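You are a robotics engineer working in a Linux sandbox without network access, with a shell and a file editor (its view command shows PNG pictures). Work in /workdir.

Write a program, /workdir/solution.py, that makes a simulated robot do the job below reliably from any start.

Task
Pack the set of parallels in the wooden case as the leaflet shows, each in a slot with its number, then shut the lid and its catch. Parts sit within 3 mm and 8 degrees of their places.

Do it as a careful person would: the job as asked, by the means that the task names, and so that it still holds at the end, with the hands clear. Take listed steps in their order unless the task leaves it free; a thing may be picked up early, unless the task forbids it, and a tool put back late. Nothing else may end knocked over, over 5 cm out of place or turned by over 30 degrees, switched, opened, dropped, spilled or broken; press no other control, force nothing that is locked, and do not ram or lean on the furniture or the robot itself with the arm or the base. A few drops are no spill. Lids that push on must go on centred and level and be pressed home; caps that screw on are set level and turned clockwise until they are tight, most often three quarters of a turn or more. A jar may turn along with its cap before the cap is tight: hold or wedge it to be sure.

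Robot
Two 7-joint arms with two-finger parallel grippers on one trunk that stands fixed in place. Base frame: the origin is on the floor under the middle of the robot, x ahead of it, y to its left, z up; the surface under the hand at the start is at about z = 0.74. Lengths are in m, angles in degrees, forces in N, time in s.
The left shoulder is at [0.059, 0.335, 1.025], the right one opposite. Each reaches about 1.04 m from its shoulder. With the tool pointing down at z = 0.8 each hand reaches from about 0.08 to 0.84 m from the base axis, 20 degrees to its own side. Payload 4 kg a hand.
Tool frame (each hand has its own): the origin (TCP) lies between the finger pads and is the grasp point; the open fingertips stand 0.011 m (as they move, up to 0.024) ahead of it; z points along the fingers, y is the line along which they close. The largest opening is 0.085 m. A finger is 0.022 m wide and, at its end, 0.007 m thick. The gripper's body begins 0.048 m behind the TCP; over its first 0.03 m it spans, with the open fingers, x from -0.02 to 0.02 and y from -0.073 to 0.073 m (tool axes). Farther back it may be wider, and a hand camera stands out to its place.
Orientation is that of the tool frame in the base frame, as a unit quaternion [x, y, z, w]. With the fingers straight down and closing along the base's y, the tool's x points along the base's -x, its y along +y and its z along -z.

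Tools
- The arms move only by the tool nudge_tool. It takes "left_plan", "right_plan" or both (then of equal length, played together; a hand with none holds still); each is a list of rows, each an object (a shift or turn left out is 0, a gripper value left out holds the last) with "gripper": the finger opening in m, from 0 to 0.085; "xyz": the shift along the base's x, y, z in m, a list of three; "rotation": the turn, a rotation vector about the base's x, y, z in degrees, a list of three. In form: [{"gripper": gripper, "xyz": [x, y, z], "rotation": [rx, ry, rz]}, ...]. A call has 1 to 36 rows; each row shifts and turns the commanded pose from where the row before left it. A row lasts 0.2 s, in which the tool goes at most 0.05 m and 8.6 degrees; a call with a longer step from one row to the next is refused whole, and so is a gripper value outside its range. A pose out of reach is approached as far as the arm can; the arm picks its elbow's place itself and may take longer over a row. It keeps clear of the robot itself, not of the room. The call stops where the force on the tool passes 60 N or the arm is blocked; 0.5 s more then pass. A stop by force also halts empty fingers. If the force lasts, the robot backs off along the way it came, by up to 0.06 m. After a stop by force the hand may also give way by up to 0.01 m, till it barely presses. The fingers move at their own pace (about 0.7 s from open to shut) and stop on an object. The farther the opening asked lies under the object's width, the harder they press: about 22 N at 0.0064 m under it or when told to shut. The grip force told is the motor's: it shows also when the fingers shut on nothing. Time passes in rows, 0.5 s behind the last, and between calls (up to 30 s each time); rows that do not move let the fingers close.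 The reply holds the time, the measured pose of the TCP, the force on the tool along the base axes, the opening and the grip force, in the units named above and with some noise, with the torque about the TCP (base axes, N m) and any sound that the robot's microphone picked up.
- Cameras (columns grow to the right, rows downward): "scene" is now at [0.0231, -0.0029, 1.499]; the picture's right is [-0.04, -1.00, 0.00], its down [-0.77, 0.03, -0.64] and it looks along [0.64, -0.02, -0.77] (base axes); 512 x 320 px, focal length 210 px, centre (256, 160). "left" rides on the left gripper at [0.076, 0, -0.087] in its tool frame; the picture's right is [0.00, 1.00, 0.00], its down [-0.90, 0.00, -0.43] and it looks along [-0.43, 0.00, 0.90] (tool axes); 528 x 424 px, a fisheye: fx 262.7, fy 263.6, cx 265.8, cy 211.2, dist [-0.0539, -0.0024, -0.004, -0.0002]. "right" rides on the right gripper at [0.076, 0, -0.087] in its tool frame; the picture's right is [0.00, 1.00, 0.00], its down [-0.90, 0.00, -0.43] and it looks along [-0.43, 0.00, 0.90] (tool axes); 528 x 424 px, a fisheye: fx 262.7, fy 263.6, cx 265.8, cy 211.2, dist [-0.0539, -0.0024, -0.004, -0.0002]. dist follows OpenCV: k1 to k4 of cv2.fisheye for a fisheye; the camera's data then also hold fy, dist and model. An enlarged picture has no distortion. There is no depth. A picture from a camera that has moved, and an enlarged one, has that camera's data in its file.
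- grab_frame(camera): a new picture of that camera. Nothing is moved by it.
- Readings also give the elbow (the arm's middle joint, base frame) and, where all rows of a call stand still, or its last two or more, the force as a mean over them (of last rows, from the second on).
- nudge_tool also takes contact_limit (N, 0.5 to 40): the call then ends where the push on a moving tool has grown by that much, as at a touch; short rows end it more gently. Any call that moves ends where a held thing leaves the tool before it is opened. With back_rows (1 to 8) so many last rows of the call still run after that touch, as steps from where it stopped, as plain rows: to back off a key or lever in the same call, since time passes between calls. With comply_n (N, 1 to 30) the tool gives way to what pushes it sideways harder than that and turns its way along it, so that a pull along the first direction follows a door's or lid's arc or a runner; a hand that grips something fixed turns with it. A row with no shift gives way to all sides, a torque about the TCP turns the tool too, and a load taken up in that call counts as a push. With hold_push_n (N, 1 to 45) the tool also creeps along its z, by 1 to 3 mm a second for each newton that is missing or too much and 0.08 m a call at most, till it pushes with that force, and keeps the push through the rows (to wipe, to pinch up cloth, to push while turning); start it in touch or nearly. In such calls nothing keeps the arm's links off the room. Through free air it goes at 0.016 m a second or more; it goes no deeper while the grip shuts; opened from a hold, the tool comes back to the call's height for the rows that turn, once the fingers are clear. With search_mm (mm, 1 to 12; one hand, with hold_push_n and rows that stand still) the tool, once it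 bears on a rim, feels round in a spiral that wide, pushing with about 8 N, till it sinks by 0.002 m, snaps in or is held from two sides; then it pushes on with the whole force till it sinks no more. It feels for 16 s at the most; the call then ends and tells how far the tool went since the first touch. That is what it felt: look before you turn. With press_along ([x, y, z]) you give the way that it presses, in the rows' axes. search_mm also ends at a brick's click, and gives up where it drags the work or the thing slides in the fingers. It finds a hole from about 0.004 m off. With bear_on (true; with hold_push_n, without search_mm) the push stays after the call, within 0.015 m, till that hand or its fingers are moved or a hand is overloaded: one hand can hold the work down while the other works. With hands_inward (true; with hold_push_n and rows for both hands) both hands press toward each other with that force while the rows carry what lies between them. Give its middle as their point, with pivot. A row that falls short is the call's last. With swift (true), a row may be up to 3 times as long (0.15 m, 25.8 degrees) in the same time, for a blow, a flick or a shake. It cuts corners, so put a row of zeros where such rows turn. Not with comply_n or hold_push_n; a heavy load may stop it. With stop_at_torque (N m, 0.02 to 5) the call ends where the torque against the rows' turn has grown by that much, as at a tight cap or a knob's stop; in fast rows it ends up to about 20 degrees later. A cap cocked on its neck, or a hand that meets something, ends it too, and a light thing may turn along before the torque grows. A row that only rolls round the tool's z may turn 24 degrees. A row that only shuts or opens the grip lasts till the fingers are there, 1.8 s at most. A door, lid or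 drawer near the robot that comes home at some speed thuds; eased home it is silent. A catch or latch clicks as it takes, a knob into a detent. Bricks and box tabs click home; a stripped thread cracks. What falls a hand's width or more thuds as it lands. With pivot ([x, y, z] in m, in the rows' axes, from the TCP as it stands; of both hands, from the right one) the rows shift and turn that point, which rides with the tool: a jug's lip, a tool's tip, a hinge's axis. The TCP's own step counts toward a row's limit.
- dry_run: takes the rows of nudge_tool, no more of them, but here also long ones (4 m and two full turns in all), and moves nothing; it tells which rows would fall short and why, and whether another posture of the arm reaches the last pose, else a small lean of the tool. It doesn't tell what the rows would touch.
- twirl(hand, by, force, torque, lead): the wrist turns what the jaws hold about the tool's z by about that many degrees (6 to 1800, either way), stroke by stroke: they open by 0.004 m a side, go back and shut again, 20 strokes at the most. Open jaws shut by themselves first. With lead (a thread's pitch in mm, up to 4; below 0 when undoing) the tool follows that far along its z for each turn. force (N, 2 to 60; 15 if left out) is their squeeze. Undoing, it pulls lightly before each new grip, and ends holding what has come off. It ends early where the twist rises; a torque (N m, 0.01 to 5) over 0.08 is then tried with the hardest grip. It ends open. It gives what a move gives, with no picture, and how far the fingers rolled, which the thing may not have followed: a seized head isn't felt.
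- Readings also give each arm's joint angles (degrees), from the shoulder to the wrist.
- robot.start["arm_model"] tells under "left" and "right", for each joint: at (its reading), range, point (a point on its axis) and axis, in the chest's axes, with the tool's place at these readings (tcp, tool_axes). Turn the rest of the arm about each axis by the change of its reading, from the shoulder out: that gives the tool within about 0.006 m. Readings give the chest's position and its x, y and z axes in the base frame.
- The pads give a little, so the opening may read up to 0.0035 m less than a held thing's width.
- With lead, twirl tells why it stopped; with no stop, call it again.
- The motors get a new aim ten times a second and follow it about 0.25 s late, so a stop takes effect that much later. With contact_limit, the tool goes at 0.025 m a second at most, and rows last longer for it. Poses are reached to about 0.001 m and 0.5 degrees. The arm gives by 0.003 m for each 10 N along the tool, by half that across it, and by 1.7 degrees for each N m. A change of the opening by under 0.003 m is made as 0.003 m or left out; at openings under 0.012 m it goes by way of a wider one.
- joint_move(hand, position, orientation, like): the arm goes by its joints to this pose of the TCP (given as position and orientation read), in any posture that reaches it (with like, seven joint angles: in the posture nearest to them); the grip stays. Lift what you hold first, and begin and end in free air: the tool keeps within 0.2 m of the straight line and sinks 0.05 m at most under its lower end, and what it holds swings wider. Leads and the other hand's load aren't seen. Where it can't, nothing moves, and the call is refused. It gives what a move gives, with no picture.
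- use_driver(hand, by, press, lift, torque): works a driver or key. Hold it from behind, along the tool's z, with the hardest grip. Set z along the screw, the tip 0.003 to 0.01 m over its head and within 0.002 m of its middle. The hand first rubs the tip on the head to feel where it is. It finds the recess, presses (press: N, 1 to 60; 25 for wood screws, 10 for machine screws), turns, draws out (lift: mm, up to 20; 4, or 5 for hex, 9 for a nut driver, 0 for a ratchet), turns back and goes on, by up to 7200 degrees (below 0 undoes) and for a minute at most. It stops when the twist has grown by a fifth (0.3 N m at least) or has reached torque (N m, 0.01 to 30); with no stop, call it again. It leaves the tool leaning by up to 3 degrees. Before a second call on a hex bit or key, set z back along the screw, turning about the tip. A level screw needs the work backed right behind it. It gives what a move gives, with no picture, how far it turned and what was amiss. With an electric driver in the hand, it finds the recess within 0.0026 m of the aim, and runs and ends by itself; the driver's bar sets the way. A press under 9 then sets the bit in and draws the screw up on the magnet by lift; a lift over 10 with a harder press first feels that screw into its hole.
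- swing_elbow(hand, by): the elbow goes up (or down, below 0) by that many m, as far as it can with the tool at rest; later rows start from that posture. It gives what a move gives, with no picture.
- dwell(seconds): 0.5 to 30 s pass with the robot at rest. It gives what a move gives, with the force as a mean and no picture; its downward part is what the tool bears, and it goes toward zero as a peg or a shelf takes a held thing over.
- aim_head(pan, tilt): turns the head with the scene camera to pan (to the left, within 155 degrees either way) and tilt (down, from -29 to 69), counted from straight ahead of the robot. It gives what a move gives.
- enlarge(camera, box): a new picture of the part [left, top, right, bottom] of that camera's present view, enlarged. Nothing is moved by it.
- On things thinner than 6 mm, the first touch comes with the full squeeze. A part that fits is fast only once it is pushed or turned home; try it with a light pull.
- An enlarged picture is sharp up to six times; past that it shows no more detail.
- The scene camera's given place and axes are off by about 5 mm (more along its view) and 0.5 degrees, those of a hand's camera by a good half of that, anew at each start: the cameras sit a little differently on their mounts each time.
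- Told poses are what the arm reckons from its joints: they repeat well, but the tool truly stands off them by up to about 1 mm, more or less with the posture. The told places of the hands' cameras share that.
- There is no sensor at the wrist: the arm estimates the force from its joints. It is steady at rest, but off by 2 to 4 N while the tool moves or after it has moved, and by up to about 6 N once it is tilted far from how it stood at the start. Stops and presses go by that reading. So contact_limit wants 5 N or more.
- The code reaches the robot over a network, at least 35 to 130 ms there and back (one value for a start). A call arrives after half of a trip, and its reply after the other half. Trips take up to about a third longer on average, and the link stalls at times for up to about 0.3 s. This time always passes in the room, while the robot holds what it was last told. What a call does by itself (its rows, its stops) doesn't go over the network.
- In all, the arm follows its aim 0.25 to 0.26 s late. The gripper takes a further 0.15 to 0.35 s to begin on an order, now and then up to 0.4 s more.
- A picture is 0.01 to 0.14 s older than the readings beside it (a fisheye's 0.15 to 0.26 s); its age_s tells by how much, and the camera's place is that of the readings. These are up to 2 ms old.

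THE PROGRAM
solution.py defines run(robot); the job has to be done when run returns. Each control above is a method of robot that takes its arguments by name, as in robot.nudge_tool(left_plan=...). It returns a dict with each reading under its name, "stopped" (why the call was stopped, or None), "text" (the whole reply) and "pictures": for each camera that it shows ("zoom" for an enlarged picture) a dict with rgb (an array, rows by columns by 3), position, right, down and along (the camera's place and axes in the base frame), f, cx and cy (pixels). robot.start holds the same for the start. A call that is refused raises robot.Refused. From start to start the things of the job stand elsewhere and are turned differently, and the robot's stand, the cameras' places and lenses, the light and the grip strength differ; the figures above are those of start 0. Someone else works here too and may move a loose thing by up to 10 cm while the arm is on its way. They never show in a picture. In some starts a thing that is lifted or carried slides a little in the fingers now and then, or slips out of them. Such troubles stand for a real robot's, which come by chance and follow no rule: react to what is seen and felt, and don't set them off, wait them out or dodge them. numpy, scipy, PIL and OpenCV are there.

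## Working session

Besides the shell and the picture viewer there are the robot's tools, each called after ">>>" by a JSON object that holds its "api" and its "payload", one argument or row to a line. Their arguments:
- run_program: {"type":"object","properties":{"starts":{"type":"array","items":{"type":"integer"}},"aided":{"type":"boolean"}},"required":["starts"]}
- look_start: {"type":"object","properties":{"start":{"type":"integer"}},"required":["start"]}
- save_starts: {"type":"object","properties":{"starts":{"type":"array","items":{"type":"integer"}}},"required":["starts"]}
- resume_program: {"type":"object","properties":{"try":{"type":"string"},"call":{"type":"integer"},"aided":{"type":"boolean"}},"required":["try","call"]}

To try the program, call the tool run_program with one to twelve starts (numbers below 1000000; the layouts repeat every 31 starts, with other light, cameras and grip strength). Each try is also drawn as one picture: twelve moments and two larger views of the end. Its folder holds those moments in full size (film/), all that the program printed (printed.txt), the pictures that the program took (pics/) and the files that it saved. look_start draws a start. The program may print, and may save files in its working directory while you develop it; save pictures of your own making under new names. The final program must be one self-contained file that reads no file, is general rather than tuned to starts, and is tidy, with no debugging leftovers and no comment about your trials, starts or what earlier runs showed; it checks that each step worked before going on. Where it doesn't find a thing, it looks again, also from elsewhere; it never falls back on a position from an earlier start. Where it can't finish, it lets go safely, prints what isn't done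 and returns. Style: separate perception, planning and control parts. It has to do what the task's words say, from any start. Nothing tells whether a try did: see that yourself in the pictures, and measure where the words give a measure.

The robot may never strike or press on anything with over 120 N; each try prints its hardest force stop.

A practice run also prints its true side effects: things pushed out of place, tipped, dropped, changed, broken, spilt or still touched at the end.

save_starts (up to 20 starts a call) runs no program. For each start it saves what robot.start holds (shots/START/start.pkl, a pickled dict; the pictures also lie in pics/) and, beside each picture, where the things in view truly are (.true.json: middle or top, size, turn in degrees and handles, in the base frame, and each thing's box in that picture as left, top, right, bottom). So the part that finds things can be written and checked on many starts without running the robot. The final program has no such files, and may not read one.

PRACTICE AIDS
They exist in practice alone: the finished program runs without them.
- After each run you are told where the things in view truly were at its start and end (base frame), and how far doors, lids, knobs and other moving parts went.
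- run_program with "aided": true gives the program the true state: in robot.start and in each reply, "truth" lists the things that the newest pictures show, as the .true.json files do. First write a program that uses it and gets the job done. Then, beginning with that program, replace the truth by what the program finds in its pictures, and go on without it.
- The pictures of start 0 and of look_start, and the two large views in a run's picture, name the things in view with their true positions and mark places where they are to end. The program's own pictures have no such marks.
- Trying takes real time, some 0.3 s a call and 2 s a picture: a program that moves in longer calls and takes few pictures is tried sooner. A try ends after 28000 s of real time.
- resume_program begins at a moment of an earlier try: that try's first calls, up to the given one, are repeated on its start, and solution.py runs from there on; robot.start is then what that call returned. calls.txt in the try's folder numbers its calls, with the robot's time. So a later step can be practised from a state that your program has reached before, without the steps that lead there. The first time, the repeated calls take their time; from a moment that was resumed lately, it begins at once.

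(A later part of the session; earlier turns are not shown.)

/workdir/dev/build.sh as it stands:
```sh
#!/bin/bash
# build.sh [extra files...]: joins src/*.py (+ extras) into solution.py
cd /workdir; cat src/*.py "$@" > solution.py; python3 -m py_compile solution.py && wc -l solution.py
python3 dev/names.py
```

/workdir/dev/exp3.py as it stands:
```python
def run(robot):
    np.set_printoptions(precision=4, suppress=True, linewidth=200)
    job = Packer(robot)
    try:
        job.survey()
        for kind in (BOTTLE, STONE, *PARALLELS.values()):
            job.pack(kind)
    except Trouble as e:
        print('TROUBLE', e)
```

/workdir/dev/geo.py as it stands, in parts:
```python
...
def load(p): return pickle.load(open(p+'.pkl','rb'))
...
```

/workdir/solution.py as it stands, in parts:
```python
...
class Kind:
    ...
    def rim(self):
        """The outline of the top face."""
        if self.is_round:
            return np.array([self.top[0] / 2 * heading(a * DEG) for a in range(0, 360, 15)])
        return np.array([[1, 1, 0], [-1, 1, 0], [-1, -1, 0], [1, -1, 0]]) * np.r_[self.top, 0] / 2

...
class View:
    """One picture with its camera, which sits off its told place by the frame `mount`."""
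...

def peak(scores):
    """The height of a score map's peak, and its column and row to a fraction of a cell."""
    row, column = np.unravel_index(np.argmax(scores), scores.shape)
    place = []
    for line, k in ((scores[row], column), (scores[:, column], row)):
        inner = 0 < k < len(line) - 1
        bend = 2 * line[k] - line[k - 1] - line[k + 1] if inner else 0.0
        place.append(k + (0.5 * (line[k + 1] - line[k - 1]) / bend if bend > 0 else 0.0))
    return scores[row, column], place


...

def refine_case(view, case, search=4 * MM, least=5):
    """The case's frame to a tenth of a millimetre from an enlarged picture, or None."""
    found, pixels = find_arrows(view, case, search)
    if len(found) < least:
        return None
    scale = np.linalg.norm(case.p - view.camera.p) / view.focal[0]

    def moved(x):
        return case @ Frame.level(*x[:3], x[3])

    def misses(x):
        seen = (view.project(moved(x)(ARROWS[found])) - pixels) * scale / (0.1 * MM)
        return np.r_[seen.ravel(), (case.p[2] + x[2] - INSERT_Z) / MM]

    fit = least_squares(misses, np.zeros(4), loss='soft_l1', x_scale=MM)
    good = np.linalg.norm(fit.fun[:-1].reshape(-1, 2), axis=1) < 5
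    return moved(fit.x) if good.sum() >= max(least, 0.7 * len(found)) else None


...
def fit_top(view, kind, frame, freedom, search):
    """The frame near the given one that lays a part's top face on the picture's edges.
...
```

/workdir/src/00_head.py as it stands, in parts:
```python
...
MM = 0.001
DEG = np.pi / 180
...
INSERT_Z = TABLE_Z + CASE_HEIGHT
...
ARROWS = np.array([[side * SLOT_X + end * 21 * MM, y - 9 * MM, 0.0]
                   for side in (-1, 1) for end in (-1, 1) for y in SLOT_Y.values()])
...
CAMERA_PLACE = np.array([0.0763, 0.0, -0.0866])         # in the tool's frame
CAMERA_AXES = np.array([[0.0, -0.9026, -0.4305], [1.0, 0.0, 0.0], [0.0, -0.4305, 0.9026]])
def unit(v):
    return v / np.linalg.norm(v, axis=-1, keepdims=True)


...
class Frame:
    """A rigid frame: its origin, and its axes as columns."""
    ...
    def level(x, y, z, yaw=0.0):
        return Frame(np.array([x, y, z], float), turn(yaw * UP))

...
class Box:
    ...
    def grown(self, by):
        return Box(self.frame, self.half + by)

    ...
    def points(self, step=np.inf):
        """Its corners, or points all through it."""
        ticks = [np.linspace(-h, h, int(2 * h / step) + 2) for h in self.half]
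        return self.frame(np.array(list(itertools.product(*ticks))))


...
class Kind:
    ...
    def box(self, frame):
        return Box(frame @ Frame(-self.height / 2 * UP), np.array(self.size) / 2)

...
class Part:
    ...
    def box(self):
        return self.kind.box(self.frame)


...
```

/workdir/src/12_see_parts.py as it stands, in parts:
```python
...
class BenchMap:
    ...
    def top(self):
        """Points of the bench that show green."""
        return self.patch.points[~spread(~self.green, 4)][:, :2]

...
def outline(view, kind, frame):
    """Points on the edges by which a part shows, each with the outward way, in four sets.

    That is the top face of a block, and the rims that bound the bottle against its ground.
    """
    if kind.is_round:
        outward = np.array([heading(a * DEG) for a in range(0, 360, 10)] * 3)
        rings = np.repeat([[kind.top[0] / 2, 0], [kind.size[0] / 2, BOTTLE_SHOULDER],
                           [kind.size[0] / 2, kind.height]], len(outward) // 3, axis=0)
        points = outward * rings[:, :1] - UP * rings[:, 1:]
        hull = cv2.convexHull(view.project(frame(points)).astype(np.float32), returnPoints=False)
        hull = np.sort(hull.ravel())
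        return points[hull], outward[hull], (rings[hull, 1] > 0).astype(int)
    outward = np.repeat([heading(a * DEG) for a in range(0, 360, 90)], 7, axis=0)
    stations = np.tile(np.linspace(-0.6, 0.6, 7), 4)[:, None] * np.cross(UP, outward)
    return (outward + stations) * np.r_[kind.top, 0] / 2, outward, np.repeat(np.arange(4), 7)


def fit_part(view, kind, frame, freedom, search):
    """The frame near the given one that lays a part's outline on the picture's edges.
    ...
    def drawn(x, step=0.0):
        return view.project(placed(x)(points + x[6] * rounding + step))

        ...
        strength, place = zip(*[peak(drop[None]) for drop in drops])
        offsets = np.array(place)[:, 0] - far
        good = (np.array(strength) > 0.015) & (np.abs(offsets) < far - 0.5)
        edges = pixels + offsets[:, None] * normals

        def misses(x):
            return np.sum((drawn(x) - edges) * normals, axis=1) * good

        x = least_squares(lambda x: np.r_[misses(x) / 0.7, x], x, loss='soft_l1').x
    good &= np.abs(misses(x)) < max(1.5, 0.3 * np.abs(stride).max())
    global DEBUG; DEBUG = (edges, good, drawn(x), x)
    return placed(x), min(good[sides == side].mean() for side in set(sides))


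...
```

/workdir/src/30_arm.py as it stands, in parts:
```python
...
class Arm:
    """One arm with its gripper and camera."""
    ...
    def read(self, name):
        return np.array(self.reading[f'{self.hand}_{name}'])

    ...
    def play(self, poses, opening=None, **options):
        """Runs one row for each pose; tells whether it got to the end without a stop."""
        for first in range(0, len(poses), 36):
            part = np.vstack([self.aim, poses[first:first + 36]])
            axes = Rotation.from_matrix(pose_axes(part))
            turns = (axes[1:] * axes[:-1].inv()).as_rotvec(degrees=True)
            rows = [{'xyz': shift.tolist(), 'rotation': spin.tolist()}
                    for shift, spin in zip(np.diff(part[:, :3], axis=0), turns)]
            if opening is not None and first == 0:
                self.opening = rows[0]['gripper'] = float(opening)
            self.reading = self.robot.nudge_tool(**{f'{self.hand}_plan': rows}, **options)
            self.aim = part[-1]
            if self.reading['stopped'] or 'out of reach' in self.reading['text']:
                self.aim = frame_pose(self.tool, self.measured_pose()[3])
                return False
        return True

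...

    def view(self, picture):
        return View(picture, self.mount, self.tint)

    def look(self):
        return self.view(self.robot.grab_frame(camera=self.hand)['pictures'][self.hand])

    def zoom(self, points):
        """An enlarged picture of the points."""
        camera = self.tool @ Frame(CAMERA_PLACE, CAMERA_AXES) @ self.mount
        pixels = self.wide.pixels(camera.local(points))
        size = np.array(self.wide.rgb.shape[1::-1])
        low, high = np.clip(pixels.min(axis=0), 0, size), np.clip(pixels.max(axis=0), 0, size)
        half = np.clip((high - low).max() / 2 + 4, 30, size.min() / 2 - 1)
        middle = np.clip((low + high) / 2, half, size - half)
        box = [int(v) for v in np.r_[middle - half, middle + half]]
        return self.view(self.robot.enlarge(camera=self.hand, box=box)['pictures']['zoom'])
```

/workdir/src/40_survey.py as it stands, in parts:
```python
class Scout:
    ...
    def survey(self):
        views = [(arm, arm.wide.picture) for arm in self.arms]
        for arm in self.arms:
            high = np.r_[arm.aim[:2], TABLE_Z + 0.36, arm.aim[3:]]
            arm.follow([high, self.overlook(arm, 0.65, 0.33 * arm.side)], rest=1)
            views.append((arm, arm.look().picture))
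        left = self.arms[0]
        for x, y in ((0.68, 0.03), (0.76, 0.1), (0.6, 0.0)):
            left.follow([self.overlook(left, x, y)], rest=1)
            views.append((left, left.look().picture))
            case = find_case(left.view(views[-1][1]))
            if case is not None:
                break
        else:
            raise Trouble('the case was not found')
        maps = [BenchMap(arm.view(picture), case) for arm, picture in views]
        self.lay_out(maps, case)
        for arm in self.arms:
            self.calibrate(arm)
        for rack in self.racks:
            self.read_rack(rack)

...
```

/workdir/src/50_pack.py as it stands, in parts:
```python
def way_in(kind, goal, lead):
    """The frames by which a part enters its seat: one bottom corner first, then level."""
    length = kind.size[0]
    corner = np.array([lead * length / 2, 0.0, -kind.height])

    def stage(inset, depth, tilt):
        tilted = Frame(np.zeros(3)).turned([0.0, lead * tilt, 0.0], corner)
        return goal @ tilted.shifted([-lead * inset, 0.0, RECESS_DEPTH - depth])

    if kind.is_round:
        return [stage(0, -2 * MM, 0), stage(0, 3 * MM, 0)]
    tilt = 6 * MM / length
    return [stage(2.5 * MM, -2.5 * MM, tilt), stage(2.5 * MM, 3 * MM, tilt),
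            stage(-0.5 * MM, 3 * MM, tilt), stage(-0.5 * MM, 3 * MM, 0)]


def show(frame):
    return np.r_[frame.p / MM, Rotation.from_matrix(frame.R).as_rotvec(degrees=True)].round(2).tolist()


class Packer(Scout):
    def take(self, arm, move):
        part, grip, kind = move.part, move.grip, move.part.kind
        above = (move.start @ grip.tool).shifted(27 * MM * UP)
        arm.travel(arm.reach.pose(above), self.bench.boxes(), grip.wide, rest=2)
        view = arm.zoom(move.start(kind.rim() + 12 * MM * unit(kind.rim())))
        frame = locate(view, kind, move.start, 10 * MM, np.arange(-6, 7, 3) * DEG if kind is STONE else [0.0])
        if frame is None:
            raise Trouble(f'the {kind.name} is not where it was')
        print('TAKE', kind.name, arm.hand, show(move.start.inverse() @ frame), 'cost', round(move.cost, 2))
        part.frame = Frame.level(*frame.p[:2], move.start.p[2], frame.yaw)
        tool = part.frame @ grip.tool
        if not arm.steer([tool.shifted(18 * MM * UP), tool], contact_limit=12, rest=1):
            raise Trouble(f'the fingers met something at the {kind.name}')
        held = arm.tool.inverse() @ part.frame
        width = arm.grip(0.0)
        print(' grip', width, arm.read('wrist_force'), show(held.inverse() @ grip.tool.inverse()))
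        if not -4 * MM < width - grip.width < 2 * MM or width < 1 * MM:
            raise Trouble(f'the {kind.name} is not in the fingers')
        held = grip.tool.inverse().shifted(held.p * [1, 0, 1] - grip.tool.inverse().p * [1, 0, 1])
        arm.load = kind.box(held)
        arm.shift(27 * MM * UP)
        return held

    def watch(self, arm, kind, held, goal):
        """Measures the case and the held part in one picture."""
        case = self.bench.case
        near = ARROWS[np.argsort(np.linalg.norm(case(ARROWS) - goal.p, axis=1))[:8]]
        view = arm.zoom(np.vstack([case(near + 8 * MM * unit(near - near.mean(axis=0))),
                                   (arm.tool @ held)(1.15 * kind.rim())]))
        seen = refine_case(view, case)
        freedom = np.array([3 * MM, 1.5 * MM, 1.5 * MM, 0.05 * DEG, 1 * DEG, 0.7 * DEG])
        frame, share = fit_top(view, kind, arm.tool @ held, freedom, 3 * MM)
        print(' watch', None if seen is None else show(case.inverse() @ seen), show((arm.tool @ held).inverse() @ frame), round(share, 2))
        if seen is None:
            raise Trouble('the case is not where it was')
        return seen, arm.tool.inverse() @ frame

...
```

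```bash
cd /workdir
python3 - <<'E'
p='/workdir/src/12_see_parts.py'; s=open(p).read()
s=s.replace("    global DEBUG; DEBUG = (edges, good, drawn(x), x)\n","    log(fit=(edges, good, x))\n")
s=s.replace("x = least_squares(lambda x: np.r_[misses(x) / 0.7, x], x, loss='soft_l1').x","x = least_squares(lambda x: np.r_[eased(misses(x) / 0.7), x], x, method='lm').x")
s=s.replace("return (outward + stations) * np.r_[kind.top, 0] / 2, outward,","return (outward + stations) * [kind.top[0] / 2 - 0.15 * MM, kind.top[1] / 2, 0], outward,")
open(p,'w').write(s)
p='/workdir/src/10_see.py'; s=open(p).read()
s=s.replace('''def peak(scores):''','''def eased(misses):
    """Misses for a least-squares fit, the large ones counting less."""
    return misses * np.sqrt(2 / (1 + np.sqrt(1 + misses ** 2)))


def peak(scores):''')
s=s.replace("search=4 * MM, least=5","search=4 * MM, least=3")
s=s.replace("""        return np.r_[seen.ravel(), (case.p[2] + x[2] - INSERT_Z) / MM]

    fit = least_squares(misses, np.zeros(4), loss='soft_l1', x_scale=MM)""","""        return np.r_[eased(seen.ravel()), (case.p[2] + x[2] - INSERT_Z) / (0.5 * MM)]

    fit = least_squares(misses, np.zeros(4), x_scale=MM)""")
s=s.replace("axis=1) < 5\n","axis=1) < 3\n")
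open(p,'w').write(s)
p='/workdir/src/30_arm.py'; s=open(p).read()
old=s[s.index("    def view(self, picture):"):s.index("    def zoom(self")]
new='''    def view(self, picture):
        return View(picture, self.mount, self.tint)

    def placed(self, picture):
        """The picture with its camera's place reckoned from this arm's own tool."""
        axes = np.array([picture['right'], picture['down'], picture['along']]).T @ CAMERA_AXES.T
        log(picture=picture, arm=self)
        return {**picture, 'position': self.tool.p + axes @ CAMERA_PLACE}

    def look(self):
        return self.view(self.placed(self.robot.grab_frame(camera=self.hand)['pictures'][self.hand]))

'''
s=s.replace(old,new)
s=s.replace("return self.view(self.robot.enlarge(camera=self.hand, box=box)['pictures']['zoom'])","return self.view(self.placed(self.robot.enlarge(camera=self.hand, box=box)['pictures']['zoom']))")
s=s.replace("            self.aim = part[-1]\n","            self.aim = part[-1]\n            log(reply=self.reading, arm=self)\n")
open(p,'w').write(s)
import re
for p in ('/workdir/src/40_survey.py','/workdir/src/50_pack.py'):
    s=open(p).read().replace('print(','log(')
    open(p,'w').write(s)
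p='/workdir/src/50_pack.py'; s=open(p).read()
s=s[:s.index("def show(")]+s[s.index("class Packer"):]
s=s.replace("""        return [stage(0, -2 * MM, 0), stage(0, 3 * MM, 0)]""","""        return [stage(0, depth * MM, 0) for depth in (-6, -3.5, -1, 3)]""")
s=s.replace("stage(-0.5 * MM","stage(-0.9 * MM")
s=s.replace("arm.zoom(move.start(kind.rim() + 12 * MM * unit(kind.rim())))","arm.zoom(kind.box(move.start).grown(9 * MM).points())")
s=s.replace("""        near = ARROWS[np.argsort(np.linalg.norm(case(ARROWS) - goal.p, axis=1))[:8]]
        view = arm.zoom(np.vstack([case(near + 8 * MM * unit(near - near.mean(axis=0))),
                                   (arm.tool @ held)(1.15 * kind.rim())]))
""","""        ahead = goal.p + 25 * MM * unit(arm.tool.R[:, 0] * [1, 1, 0])
        near = ARROWS[np.argsort(np.linalg.norm(case(ARROWS) - ahead, axis=1))[:9]]
        view = arm.zoom(np.vstack([case(near + 8 * MM * unit(near - near.mean(axis=0))),
                                   kind.box(arm.tool @ held).grown(6 * MM).points()]))
""")
s=s.replace("""        freedom = np.array([3 * MM, 1.5 * MM, 1.5 * MM, 0.05 * DEG, 1 * DEG, 0.7 * DEG])
        frame, share = fit_top(view, kind, arm.tool @ held, freedom, 3 * MM)
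""","""        freedom = np.array([3 * MM, 1.5 * MM, 1.5 * MM, 0.05 * DEG, 0.5 * DEG, 0.7 * DEG])
        frame, share = fit_part(view, kind, arm.tool @ held, freedom, 5 * MM)
""")
s=s.replace("[0.0])\n        if frame is None","[0.0])\n        if frame is None")
s=s.replace("""        part.frame = Frame.level(*frame.p[:2], move.start.p[2], frame.yaw)""","""        part.frame = Frame.level(*frame.p[:2], move.start.p[2], frame.yaw)""")
s=s.replace("        arm.look()\n","        arm.look()\n        log(' door', arm.read('grip_width'))\n")
open(p,'w').write(s)
E
cat > dev/log.py <<'E'


import pickle, time
np.set_printoptions(precision=4, suppress=True, linewidth=200, legacy='1.25')
LOG = {'file': open('log.txt', 'w', buffering=1), 'n': 0, 'time': 0.0}


def show(frame):
    if frame is None: return None
    return np.r_[frame.p / MM, Rotation.from_matrix(frame.R).as_rotvec(degrees=True)].round(1).tolist()


def log(*words, fit=None, picture=None, arm=None, reply=None):
    if reply is not None:
        LOG['time'] = reply['time_s']
        heard = [l for l in reply['text'].split('\n') if 'heard' in l]
        stop = reply['stopped'] and 'changed by as much' not in reply['stopped']
        if stop or heard or 'out of reach' in reply['text']:
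            words = ('!!', arm.hand, reply['stopped'], heard, 'out of reach' in reply['text'] and 'OUT OF REACH', arm.read('joint angles'))
    if picture is not None:
        LOG['n'] += 1
        meta = {k: v for k, v in picture.items() if k != 'rgb'}
        pickle.dump((meta, arm.hand, (arm.tool.p, arm.tool.R), (arm.mount.p, arm.mount.R), arm.tint), open(f'v{LOG["n"]:03d}.pkl', 'wb'))
    if words:
        print(f'{LOG["time"]:6.1f} v{LOG["n"]:03d}', *words, file=LOG['file'])
E
sed -i "s/print('TROUBLE', e)/print('TROUBLE', e); log('TROUBLE', e)/; /set_printoptions/d" dev/exp3.py
cat >> dev/lib.py <<'E'
def log(*a,**k):
    if 'fit' in k: globals()['DEBUG']=k['fit']
def show(frame):
    return None if frame is None else np.r_[frame.p / MM, Rotation.from_matrix(frame.R).as_rotvec(degrees=True)].round(2).tolist()
def pngs(run): return [f for f in sorted(glob.glob(f'/workdir/runs/{run}/pics/*.png'),key=lambda f:int(f.split('/')[-1].split('_')[0])) if not f.split('/')[-1].startswith('000')]
def vload(run,n):
    """view number n of a run as the program had it: (view, tool)"""
    meta,hand,tool,mount,tint=pickle.load(open(f'/workdir/runs/{run}/v{n:03d}.pkl','rb')); tool=Frame(*tool)
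    axes=np.array([meta['right'],meta['down'],meta['along']]).T@CAMERA_AXES.T
    p={**meta,'rgb':cv2.imread(pngs(run)[n-1])[:,:,::-1].copy(),'position':tool.p+axes@CAMERA_PLACE}
    return View(p,Frame(*mount),tint),tool
E
cat > dev/vs.py <<'E'
# vs.py run ncol size n n n ... : montage of numbered views into pics/a.png
import sys,glob,subprocess
run=sys.argv[1]; P=[f for f in sorted(glob.glob(f'/workdir/runs/{run}/pics/*.png'),key=lambda f:int(f.split('/')[-1].split('_')[0])) if not f.split('/')[-1].startswith('000')]
subprocess.run(['python3','/workdir/dev/mont.py','/workdir/pics/a.png',sys.argv[2],sys.argv[3]]+[P[int(n)-1 if int(n)>0 else int(n)] for n in sys.argv[4:]])
E
dev/build.sh dev/log.py dev/exp3.py
```

```text
1337 solution.py
ATTR? arm shape 688
```

>>> {"api": "run_program", "payload": {
  "starts": [0,7,12,13,16,23]
}}

```text
start 0: the program ran to its end; ended at 87 s after 41 calls; force stops 0; side effects: none; picture: runs/011_start0/film.png
truly, at the start (base frame, m): wooden case middle [0.636, 0.026, 0.754], turned -177.0 degrees; steel parallel middle [0.536, 0.295, 0.76], turned -90.0 degrees; steel parallel middle [0.568, 0.295, 0.756], turned -90.0 degrees; steel parallel middle [0.6, 0.295, 0.766], turned -90.0 degrees; steel parallel middle [0.632, 0.295, 0.758], turned -90.0 degrees; steel parallel middle [0.664, 0.295, 0.764], turned -90.0 degrees; steel parallel middle [0.696, 0.295, 0.77], turned -90.0 degrees; steel parallel middle [0.728, 0.295, 0.762], turned -90.0 degrees; steel parallel middle [0.76, 0.295, 0.768], turned -90.0 degrees; steel parallel middle [0.536, -0.245, 0.758], turned -90.0 degrees; steel parallel middle [0.568, -0.245, 0.762], turned -90.0 degrees; steel parallel middle [0.6, -0.245, 0.756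], turned -90.0 degrees; steel parallel middle [0.632, -0.245, 0.768], turned -90.0 degrees; steel parallel middle [0.664, -0.245, 0.76], turned -90.0 degrees; steel parallel middle [0.696, -0.245, 0.766], turned -90.0 degrees; steel parallel middle [0.728, -0.245, 0.77], turned -90.0 degrees
truly, at the end (base frame, m): wooden case middle [0.636, 0.026, 0.754], turned -177.0 degrees; steel parallel middle [0.536, 0.295, 0.76], turned -90.0 degrees; steel parallel middle [0.568, 0.295, 0.756], turned -90.0 degrees; steel parallel middle [0.6, 0.295, 0.766], turned -90.0 degrees; steel parallel middle [0.632, 0.295, 0.758], turned -90.0 degrees; steel parallel middle [0.664, 0.295, 0.764], turned -90.0 degrees; steel parallel middle [0.696, 0.295, 0.77], turned -90.0 degrees; steel parallel middle [0.728, 0.295, 0.762], turned -90.0 degrees; steel parallel middle [0.76, 0.295, 0.768], turned -90.0 degrees; steel parallel middle [0.536, -0.245, 0.758], turned -90.0 degrees; steel parallel middle [0.568, -0.245, 0.762], turned -90.0 degrees; steel parallel middle [0.6, -0.245, 0.756], turned -90.0 degrees; steel parallel middle [0.632, -0.245, 0.768], turned -90.0 degrees; steel parallel middle [0.664, -0.245, 0.76], turned -90.0 degrees; steel parallel middle [0.696, -0.245, 0.766], turned -90.0 degrees; steel parallel middle [0.728, -0.245, 0.77], turned -90.0 degrees
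TROUBLE the oilstone is out of reach

start 7: the program ran to its end; ended at 541 s after 316 calls; force stops 0; side effects: none; picture: runs/011_start7/film.png
truly, at the start (base frame, m): wooden case middle [0.62, 0.006, 0.754], turned -12.0 degrees; steel parallel middle [0.486, 0.295, 0.76], turned -90.0 degrees; steel parallel middle [0.518, 0.295, 0.756], turned -90.0 degrees; steel parallel middle [0.55, 0.295, 0.766], turned -90.0 degrees; steel parallel middle [0.582, 0.295, 0.758], turned -90.0 degrees; steel parallel middle [0.614, 0.295, 0.764], turned -90.0 degrees; steel parallel middle [0.646, 0.295, 0.77], turned -90.0 degrees; steel parallel middle [0.678, 0.295, 0.762], turned -90.0 degrees; steel parallel middle [0.71, 0.295, 0.768], turned -90.0 degrees; steel parallel middle [0.486, -0.245, 0.758], turned -90.0 degrees; steel parallel middle [0.518, -0.245, 0.762], turned -90.0 degrees; steel parallel middle [0.55, -0.245, 0.756], turned -90.0 degrees; steel parallel middle [0.582, -0.245, 0.768], turned -90.0 degrees; steel parallel middle [0.614, -0.245, 0.76], turned -90.0 degrees; steel parallel middle [0.646, -0.245, 0.766], turned -90.0 degrees; steel parallel middle [0.678, -0.245, 0.77], turned -90.0 degrees
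truly, at the end (base frame, m): wooden case middle [0.621, 0.006, 0.754], turned -12.0 degrees; steel parallel middle [0.543, -0.008, 0.773], turned -12.0 degrees; steel parallel middle [0.518, 0.295, 0.756], turned -90.0 degrees; steel parallel middle [0.556, 0.056, 0.779], turned 168.0 degrees; steel parallel middle [0.538, -0.031, 0.771], turned 168.0 degrees; steel parallel middle [0.696, 0.004, 0.777], turned -12.0 degrees; steel parallel middle [0.709, 0.069, 0.783], turned -12.0 degrees; steel parallel middle [0.547, 0.012, 0.775], turned -12.0 degrees; steel parallel middle [0.706, 0.049, 0.781], turned -12.0 degrees; steel parallel middle [0.679, -0.06, 0.775], turned 168.0 degrees; steel parallel middle [0.691, -0.017, 0.775], turned 168.0 degrees; steel parallel middle [0.55, -0.245, 0.756], turned -90.0 degrees; steel parallel middle [0.56, 0.077, 0.781], turned 168.0 degrees; steel parallel middle [0.688, -0.039, 0.773], turned 168.0 degrees; steel parallel middle [0.7, 0.026, 0.779], turned 168.0 degrees; steel parallel middle [0.565, 0.101, 0.783], turned 168.0 degrees
TROUBLE the case is not where it was

start 12: the program ran to its end; ended at 81 s after 29 calls; force stops 0; side effects: none; picture: runs/011_start12/film.png
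truly, at the start (base frame, m): wooden case middle [0.597, -0.014, 0.754], turned -7.0 degrees; steel parallel middle [0.486, 0.295, 0.76], turned -90.0 degrees; steel parallel middle [0.518, 0.295, 0.756], turned -90.0 degrees; steel parallel middle [0.55, 0.295, 0.766], turned -90.0 degrees; steel parallel middle [0.582, 0.295, 0.758], turned -90.0 degrees; steel parallel middle [0.614, 0.295, 0.764], turned -90.0 degrees; steel parallel middle [0.646, 0.295, 0.77], turned -90.0 degrees; steel parallel middle [0.678, 0.295, 0.762], turned -90.0 degrees; steel parallel middle [0.71, 0.295, 0.768], turned -90.0 degrees; steel parallel middle [0.486, -0.245, 0.758], turned -90.0 degrees; steel parallel middle [0.518, -0.245, 0.762], turned -90.0 degrees; steel parallel middle [0.55, -0.245, 0.756], turned -90.0 degrees; steel parallel middle [0.582, -0.245, 0.768], turned -90.0 degrees; steel parallel middle [0.614, -0.245, 0.76], turned -90.0 degrees; steel parallel middle [0.646, -0.245, 0.766], turned -90.0 degrees; steel parallel middle [0.678, -0.245, 0.77], turned -90.0 degrees
truly, at the end (base frame, m): wooden case middle [0.597, -0.014, 0.754], turned -7.0 degrees; steel parallel middle [0.486, 0.295, 0.76], turned -90.0 degrees; steel parallel middle [0.518, 0.295, 0.756], turned -90.0 degrees; steel parallel middle [0.55, 0.295, 0.766], turned -90.0 degrees; steel parallel middle [0.582, 0.295, 0.758], turned -90.0 degrees; steel parallel middle [0.614, 0.295, 0.764], turned -90.0 degrees; steel parallel middle [0.646, 0.295, 0.77], turned -90.0 degrees; steel parallel middle [0.678, 0.295, 0.762], turned -90.0 degrees; steel parallel middle [0.71, 0.295, 0.768], turned -90.0 degrees; steel parallel middle [0.486, -0.245, 0.758], turned -90.0 degrees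; steel parallel middle [0.518, -0.245, 0.762], turned -90.0 degrees; steel parallel middle [0.55, -0.245, 0.756], turned -90.0 degrees; steel parallel middle [0.582, -0.245, 0.768], turned -90.0 degrees; steel parallel middle [0.614, -0.245, 0.76], turned -90.0 degrees; steel parallel middle [0.646, -0.245, 0.766], turned -90.0 degrees; steel parallel middle [0.678, -0.245, 0.77], turned -90.0 degrees
TROUBLE the left arm was stopped on its way: stopped in row 35 (left hand): the held thing left the tool; the commanded pose is now the measured one

start 13: the program ran to its end; ended at 573 s after 311 calls; force stops 0; side effects: para is still touched; picture: runs/011_start13/film.png
truly, at the start (base frame, m): wooden case middle [0.664, 0.036, 0.754], turned 176.0 degrees; steel parallel middle [0.486, 0.295, 0.76], turned -90.0 degrees; steel parallel middle [0.518, 0.295, 0.756], turned -90.0 degrees; steel parallel middle [0.55, 0.295, 0.766], turned -90.0 degrees; steel parallel middle [0.582, 0.295, 0.758], turned -90.0 degrees; steel parallel middle [0.614, 0.295, 0.764], turned -90.0 degrees; steel parallel middle [0.646, 0.295, 0.77], turned -90.0 degrees; steel parallel middle [0.678, 0.295, 0.762], turned -90.0 degrees; steel parallel middle [0.71, 0.295, 0.768], turned -90.0 degrees; steel parallel middle [0.486, -0.245, 0.758], turned -90.0 degrees; steel parallel middle [0.518, -0.245, 0.762], turned -90.0 degrees; steel parallel middle [0.55, -0.245, 0.756], turned -90.0 degrees; steel parallel middle [0.582, -0.245, 0.768], turned -90.0 degrees; steel parallel middle [0.614, -0.245, 0.76], turned -90.0 degrees; steel parallel middle [0.646, -0.245, 0.766], turned -90.0 degrees; steel parallel middle [0.678, -0.245, 0.77], turned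 -90.0 degrees
truly, at the end (base frame, m): wooden case middle [0.664, 0.036, 0.754], turned 176.0 degrees; steel parallel middle [0.739, 0.062, 0.773], turned -4.0 degrees; steel parallel middle [0.518, 0.295, 0.756], turned -90.0 degrees; steel parallel middle [0.735, -0.003, 0.779], turned -4.0 degrees; steel parallel middle [0.741, 0.086, 0.787], turned -3.0 degrees; steel parallel middle [0.738, 0.016, 0.777], turned -4.0 degrees; steel parallel middle [0.585, -0.038, 0.783], turned -4.0 degrees; steel parallel middle [0.738, 0.04, 0.775], turned -3.0 degrees; steel parallel middle [0.587, -0.018, 0.781], turned -4.0 degrees; steel parallel middle [0.594, 0.094, 0.771], turned 176.0 degrees; steel parallel middle [0.592, 0.05, 0.775], turned -4.0 degrees; steel parallel middle [0.55, -0.245, 0.756], turned -90.0 degrees; steel parallel middle [0.734, -0.025, 0.781], turned 176.0 degrees; steel parallel middle [0.589, 0.004, 0.779], turned -4.0 degrees; steel parallel middle [0.733, -0.05, 0.783], turned 176.0 degrees; steel parallel middle [0.59, 0.026, 0.777], turned -4.0 degrees
TROUBLE the case is not where it was

start 16: the program ran to its end; ended at 580 s after 328 calls; force stops 0; side effects: para is still touched; picture: runs/011_start16/film.png
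truly, at the start (base frame, m): wooden case middle [0.629, -0.021, 0.754], turned -25.0 degrees; steel parallel middle [0.486, 0.295, 0.76], turned -90.0 degrees; steel parallel middle [0.518, 0.295, 0.756], turned -90.0 degrees; steel parallel middle [0.55, 0.295, 0.766], turned -90.0 degrees; steel parallel middle [0.582, 0.295, 0.758], turned -90.0 degrees; steel parallel middle [0.614, 0.295, 0.764], turned -90.0 degrees; steel parallel middle [0.646, 0.295, 0.77], turned -90.0 degrees; steel parallel middle [0.678, 0.295, 0.762], turned -90.0 degrees; steel parallel middle [0.71, 0.295, 0.768], turned -90.0 degrees; steel parallel middle [0.486, -0.245, 0.758], turned -90.0 degrees; steel parallel middle [0.518, -0.245, 0.762], turned -90.0 degrees; steel parallel middle [0.55, -0.245, 0.756], turned -90.0 degrees; steel parallel middle [0.582, -0.245, 0.768], turned -90.0 degrees; steel parallel middle [0.614, -0.245, 0.76], turned -90.0 degrees; steel parallel middle [0.646, -0.245, 0.766], turned -90.0 degrees; steel parallel middle [0.678, -0.245, 0.77], turned -90.0 degrees
truly, at the end (base frame, m): wooden case middle [0.629, -0.021, 0.754], turned -25.0 degrees; steel parallel middle [0.55, -0.018, 0.773], turned -25.0 degrees; steel parallel middle [0.531, -0.058, 0.786], turned -25.0 degrees; steel parallel middle [0.712, -0.019, 0.779], turned -25.0 degrees; steel parallel middle [0.54, -0.038, 0.771], turned 155.0 degrees; steel parallel middle [0.568, 0.022, 0.777], turned 155.0 degrees; steel parallel middle [0.731, 0.021, 0.783], turned -25.0 degrees; steel parallel middle [0.56, 0.003, 0.775], turned -25.0 degrees; steel parallel middle [0.722, 0.001, 0.781], turned -25.0 degrees; steel parallel middle [0.669, -0.098, 0.775], turned 155.0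 degrees; steel parallel middle [0.693, -0.061, 0.775], turned 155.0 degrees; steel parallel middle [0.55, -0.245, 0.756], turned -90.0 degrees; steel parallel middle [0.588, 0.064, 0.781], turned 155.0 degrees; steel parallel middle [0.684, -0.081, 0.773], turned 155.0 degrees; steel parallel middle [0.577, 0.042, 0.779], turned 155.0 degrees; steel parallel middle [0.596, 0.082, 0.783], turned 155.0 degrees
TROUBLE the case is not where it was

start 23: the program ran to its end; ended at 489 s after 272 calls; force stops 0; side effects: para is still touched; picture: runs/011_start23/film.png
truly, at the start (base frame, m): wooden case middle [0.602, -0.006, 0.754], turned 27.0 degrees; steel parallel middle [0.486, 0.295, 0.76], turned -90.0 degrees; steel parallel middle [0.518, 0.295, 0.756], turned -90.0 degrees; steel parallel middle [0.55, 0.295, 0.766], turned -90.0 degrees; steel parallel middle [0.582, 0.295, 0.758], turned -90.0 degrees; steel parallel middle [0.614, 0.295, 0.764], turned -90.0 degrees; steel parallel middle [0.646, 0.295, 0.77], turned -90.0 degrees; steel parallel middle [0.678, 0.295, 0.762], turned -90.0 degrees; steel parallel middle [0.71, 0.295, 0.768], turned -90.0 degrees; steel parallel middle [0.486, -0.245, 0.758], turned -90.0 degrees; steel parallel middle [0.518, -0.245, 0.762], turned -90.0 degrees; steel parallel middle [0.55, -0.245, 0.756], turned -90.0 degrees; steel parallel middle [0.582, -0.245, 0.768], turned -90.0 degrees; steel parallel middle [0.614, -0.245, 0.76], turned -90.0 degrees; steel parallel middle [0.646, -0.245, 0.766], turned -90.0 degrees; steel parallel middle [0.678, -0.245, 0.77], turned -90.0 degrees
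truly, at the end (base frame, m): wooden case middle [0.602, -0.006, 0.754], turned 27.0 degrees; steel parallel middle [0.55, -0.066, 0.773], turned 27.0 degrees; steel parallel middle [0.518, 0.295, 0.756], turned -90.0 degrees; steel parallel middle [0.652, 0.059, 0.779], turned 27.0 degrees; steel parallel middle [0.56, -0.086, 0.789], turned -153.0 degrees; steel parallel middle [0.661, 0.041, 0.777], turned -153.0 degrees; steel parallel middle [0.631, 0.101, 0.783], turned -153.0 degrees; steel parallel middle [0.672, 0.02, 0.775], turned -153.0 degrees; steel parallel middle [0.642, 0.079, 0.781], turned 27.0 degrees; steel parallel middle [0.486, -0.245, 0.758], turned -90.0 degrees; steel parallel middle [0.54, -0.047, 0.775], turned -153.0 degrees; steel parallel middle [0.55, -0.245, 0.756], turned -90.0 degrees; steel parallel middle [0.51, 0.012, 0.781], turned -153.0 degrees; steel parallel middle [0.681, 0.0, 0.773], turned -153.0 degrees; steel parallel middle [0.52, -0.008, 0.779], turned -153.0 degrees; steel parallel middle [0.5, 0.032, 0.783], turned -153.0 degrees
TROUBLE the case is not where it was
```

```bash
cd /workdir; ls; ls runs | tail -20; wc -l src/*.py dev/*.py
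```

```text
__pycache__
dev
pics
runs
shots
solution.py
src
start0
003_start22
004_start0
005_start5
006_start21
007_start19
007_start5
007_start7
008_start21
009_start28
010_start28
011_start0
011_start12
011_start13
011_start16
011_start23
011_start7
  193 src/00_head.py
  174 src/10_see.py
  210 src/12_see_parts.py
  212 src/20_plan.py
  187 src/22_plan_moves.py
  122 src/30_arm.py
  116 src/40_survey.py
   90 src/50_pack.py
   32 dev/exp1.py
   54 dev/exp2.py
    8 dev/exp3.py
   36 dev/explore_base.py
   34 dev/geo.py
   12 dev/layouts.py
   26 dev/lib.py
   25 dev/log.py
   71 dev/metro.py
   13 dev/mont.py
   18 dev/names.py
   14 dev/sim.py
    4 dev/vs.py
 1651 total
```

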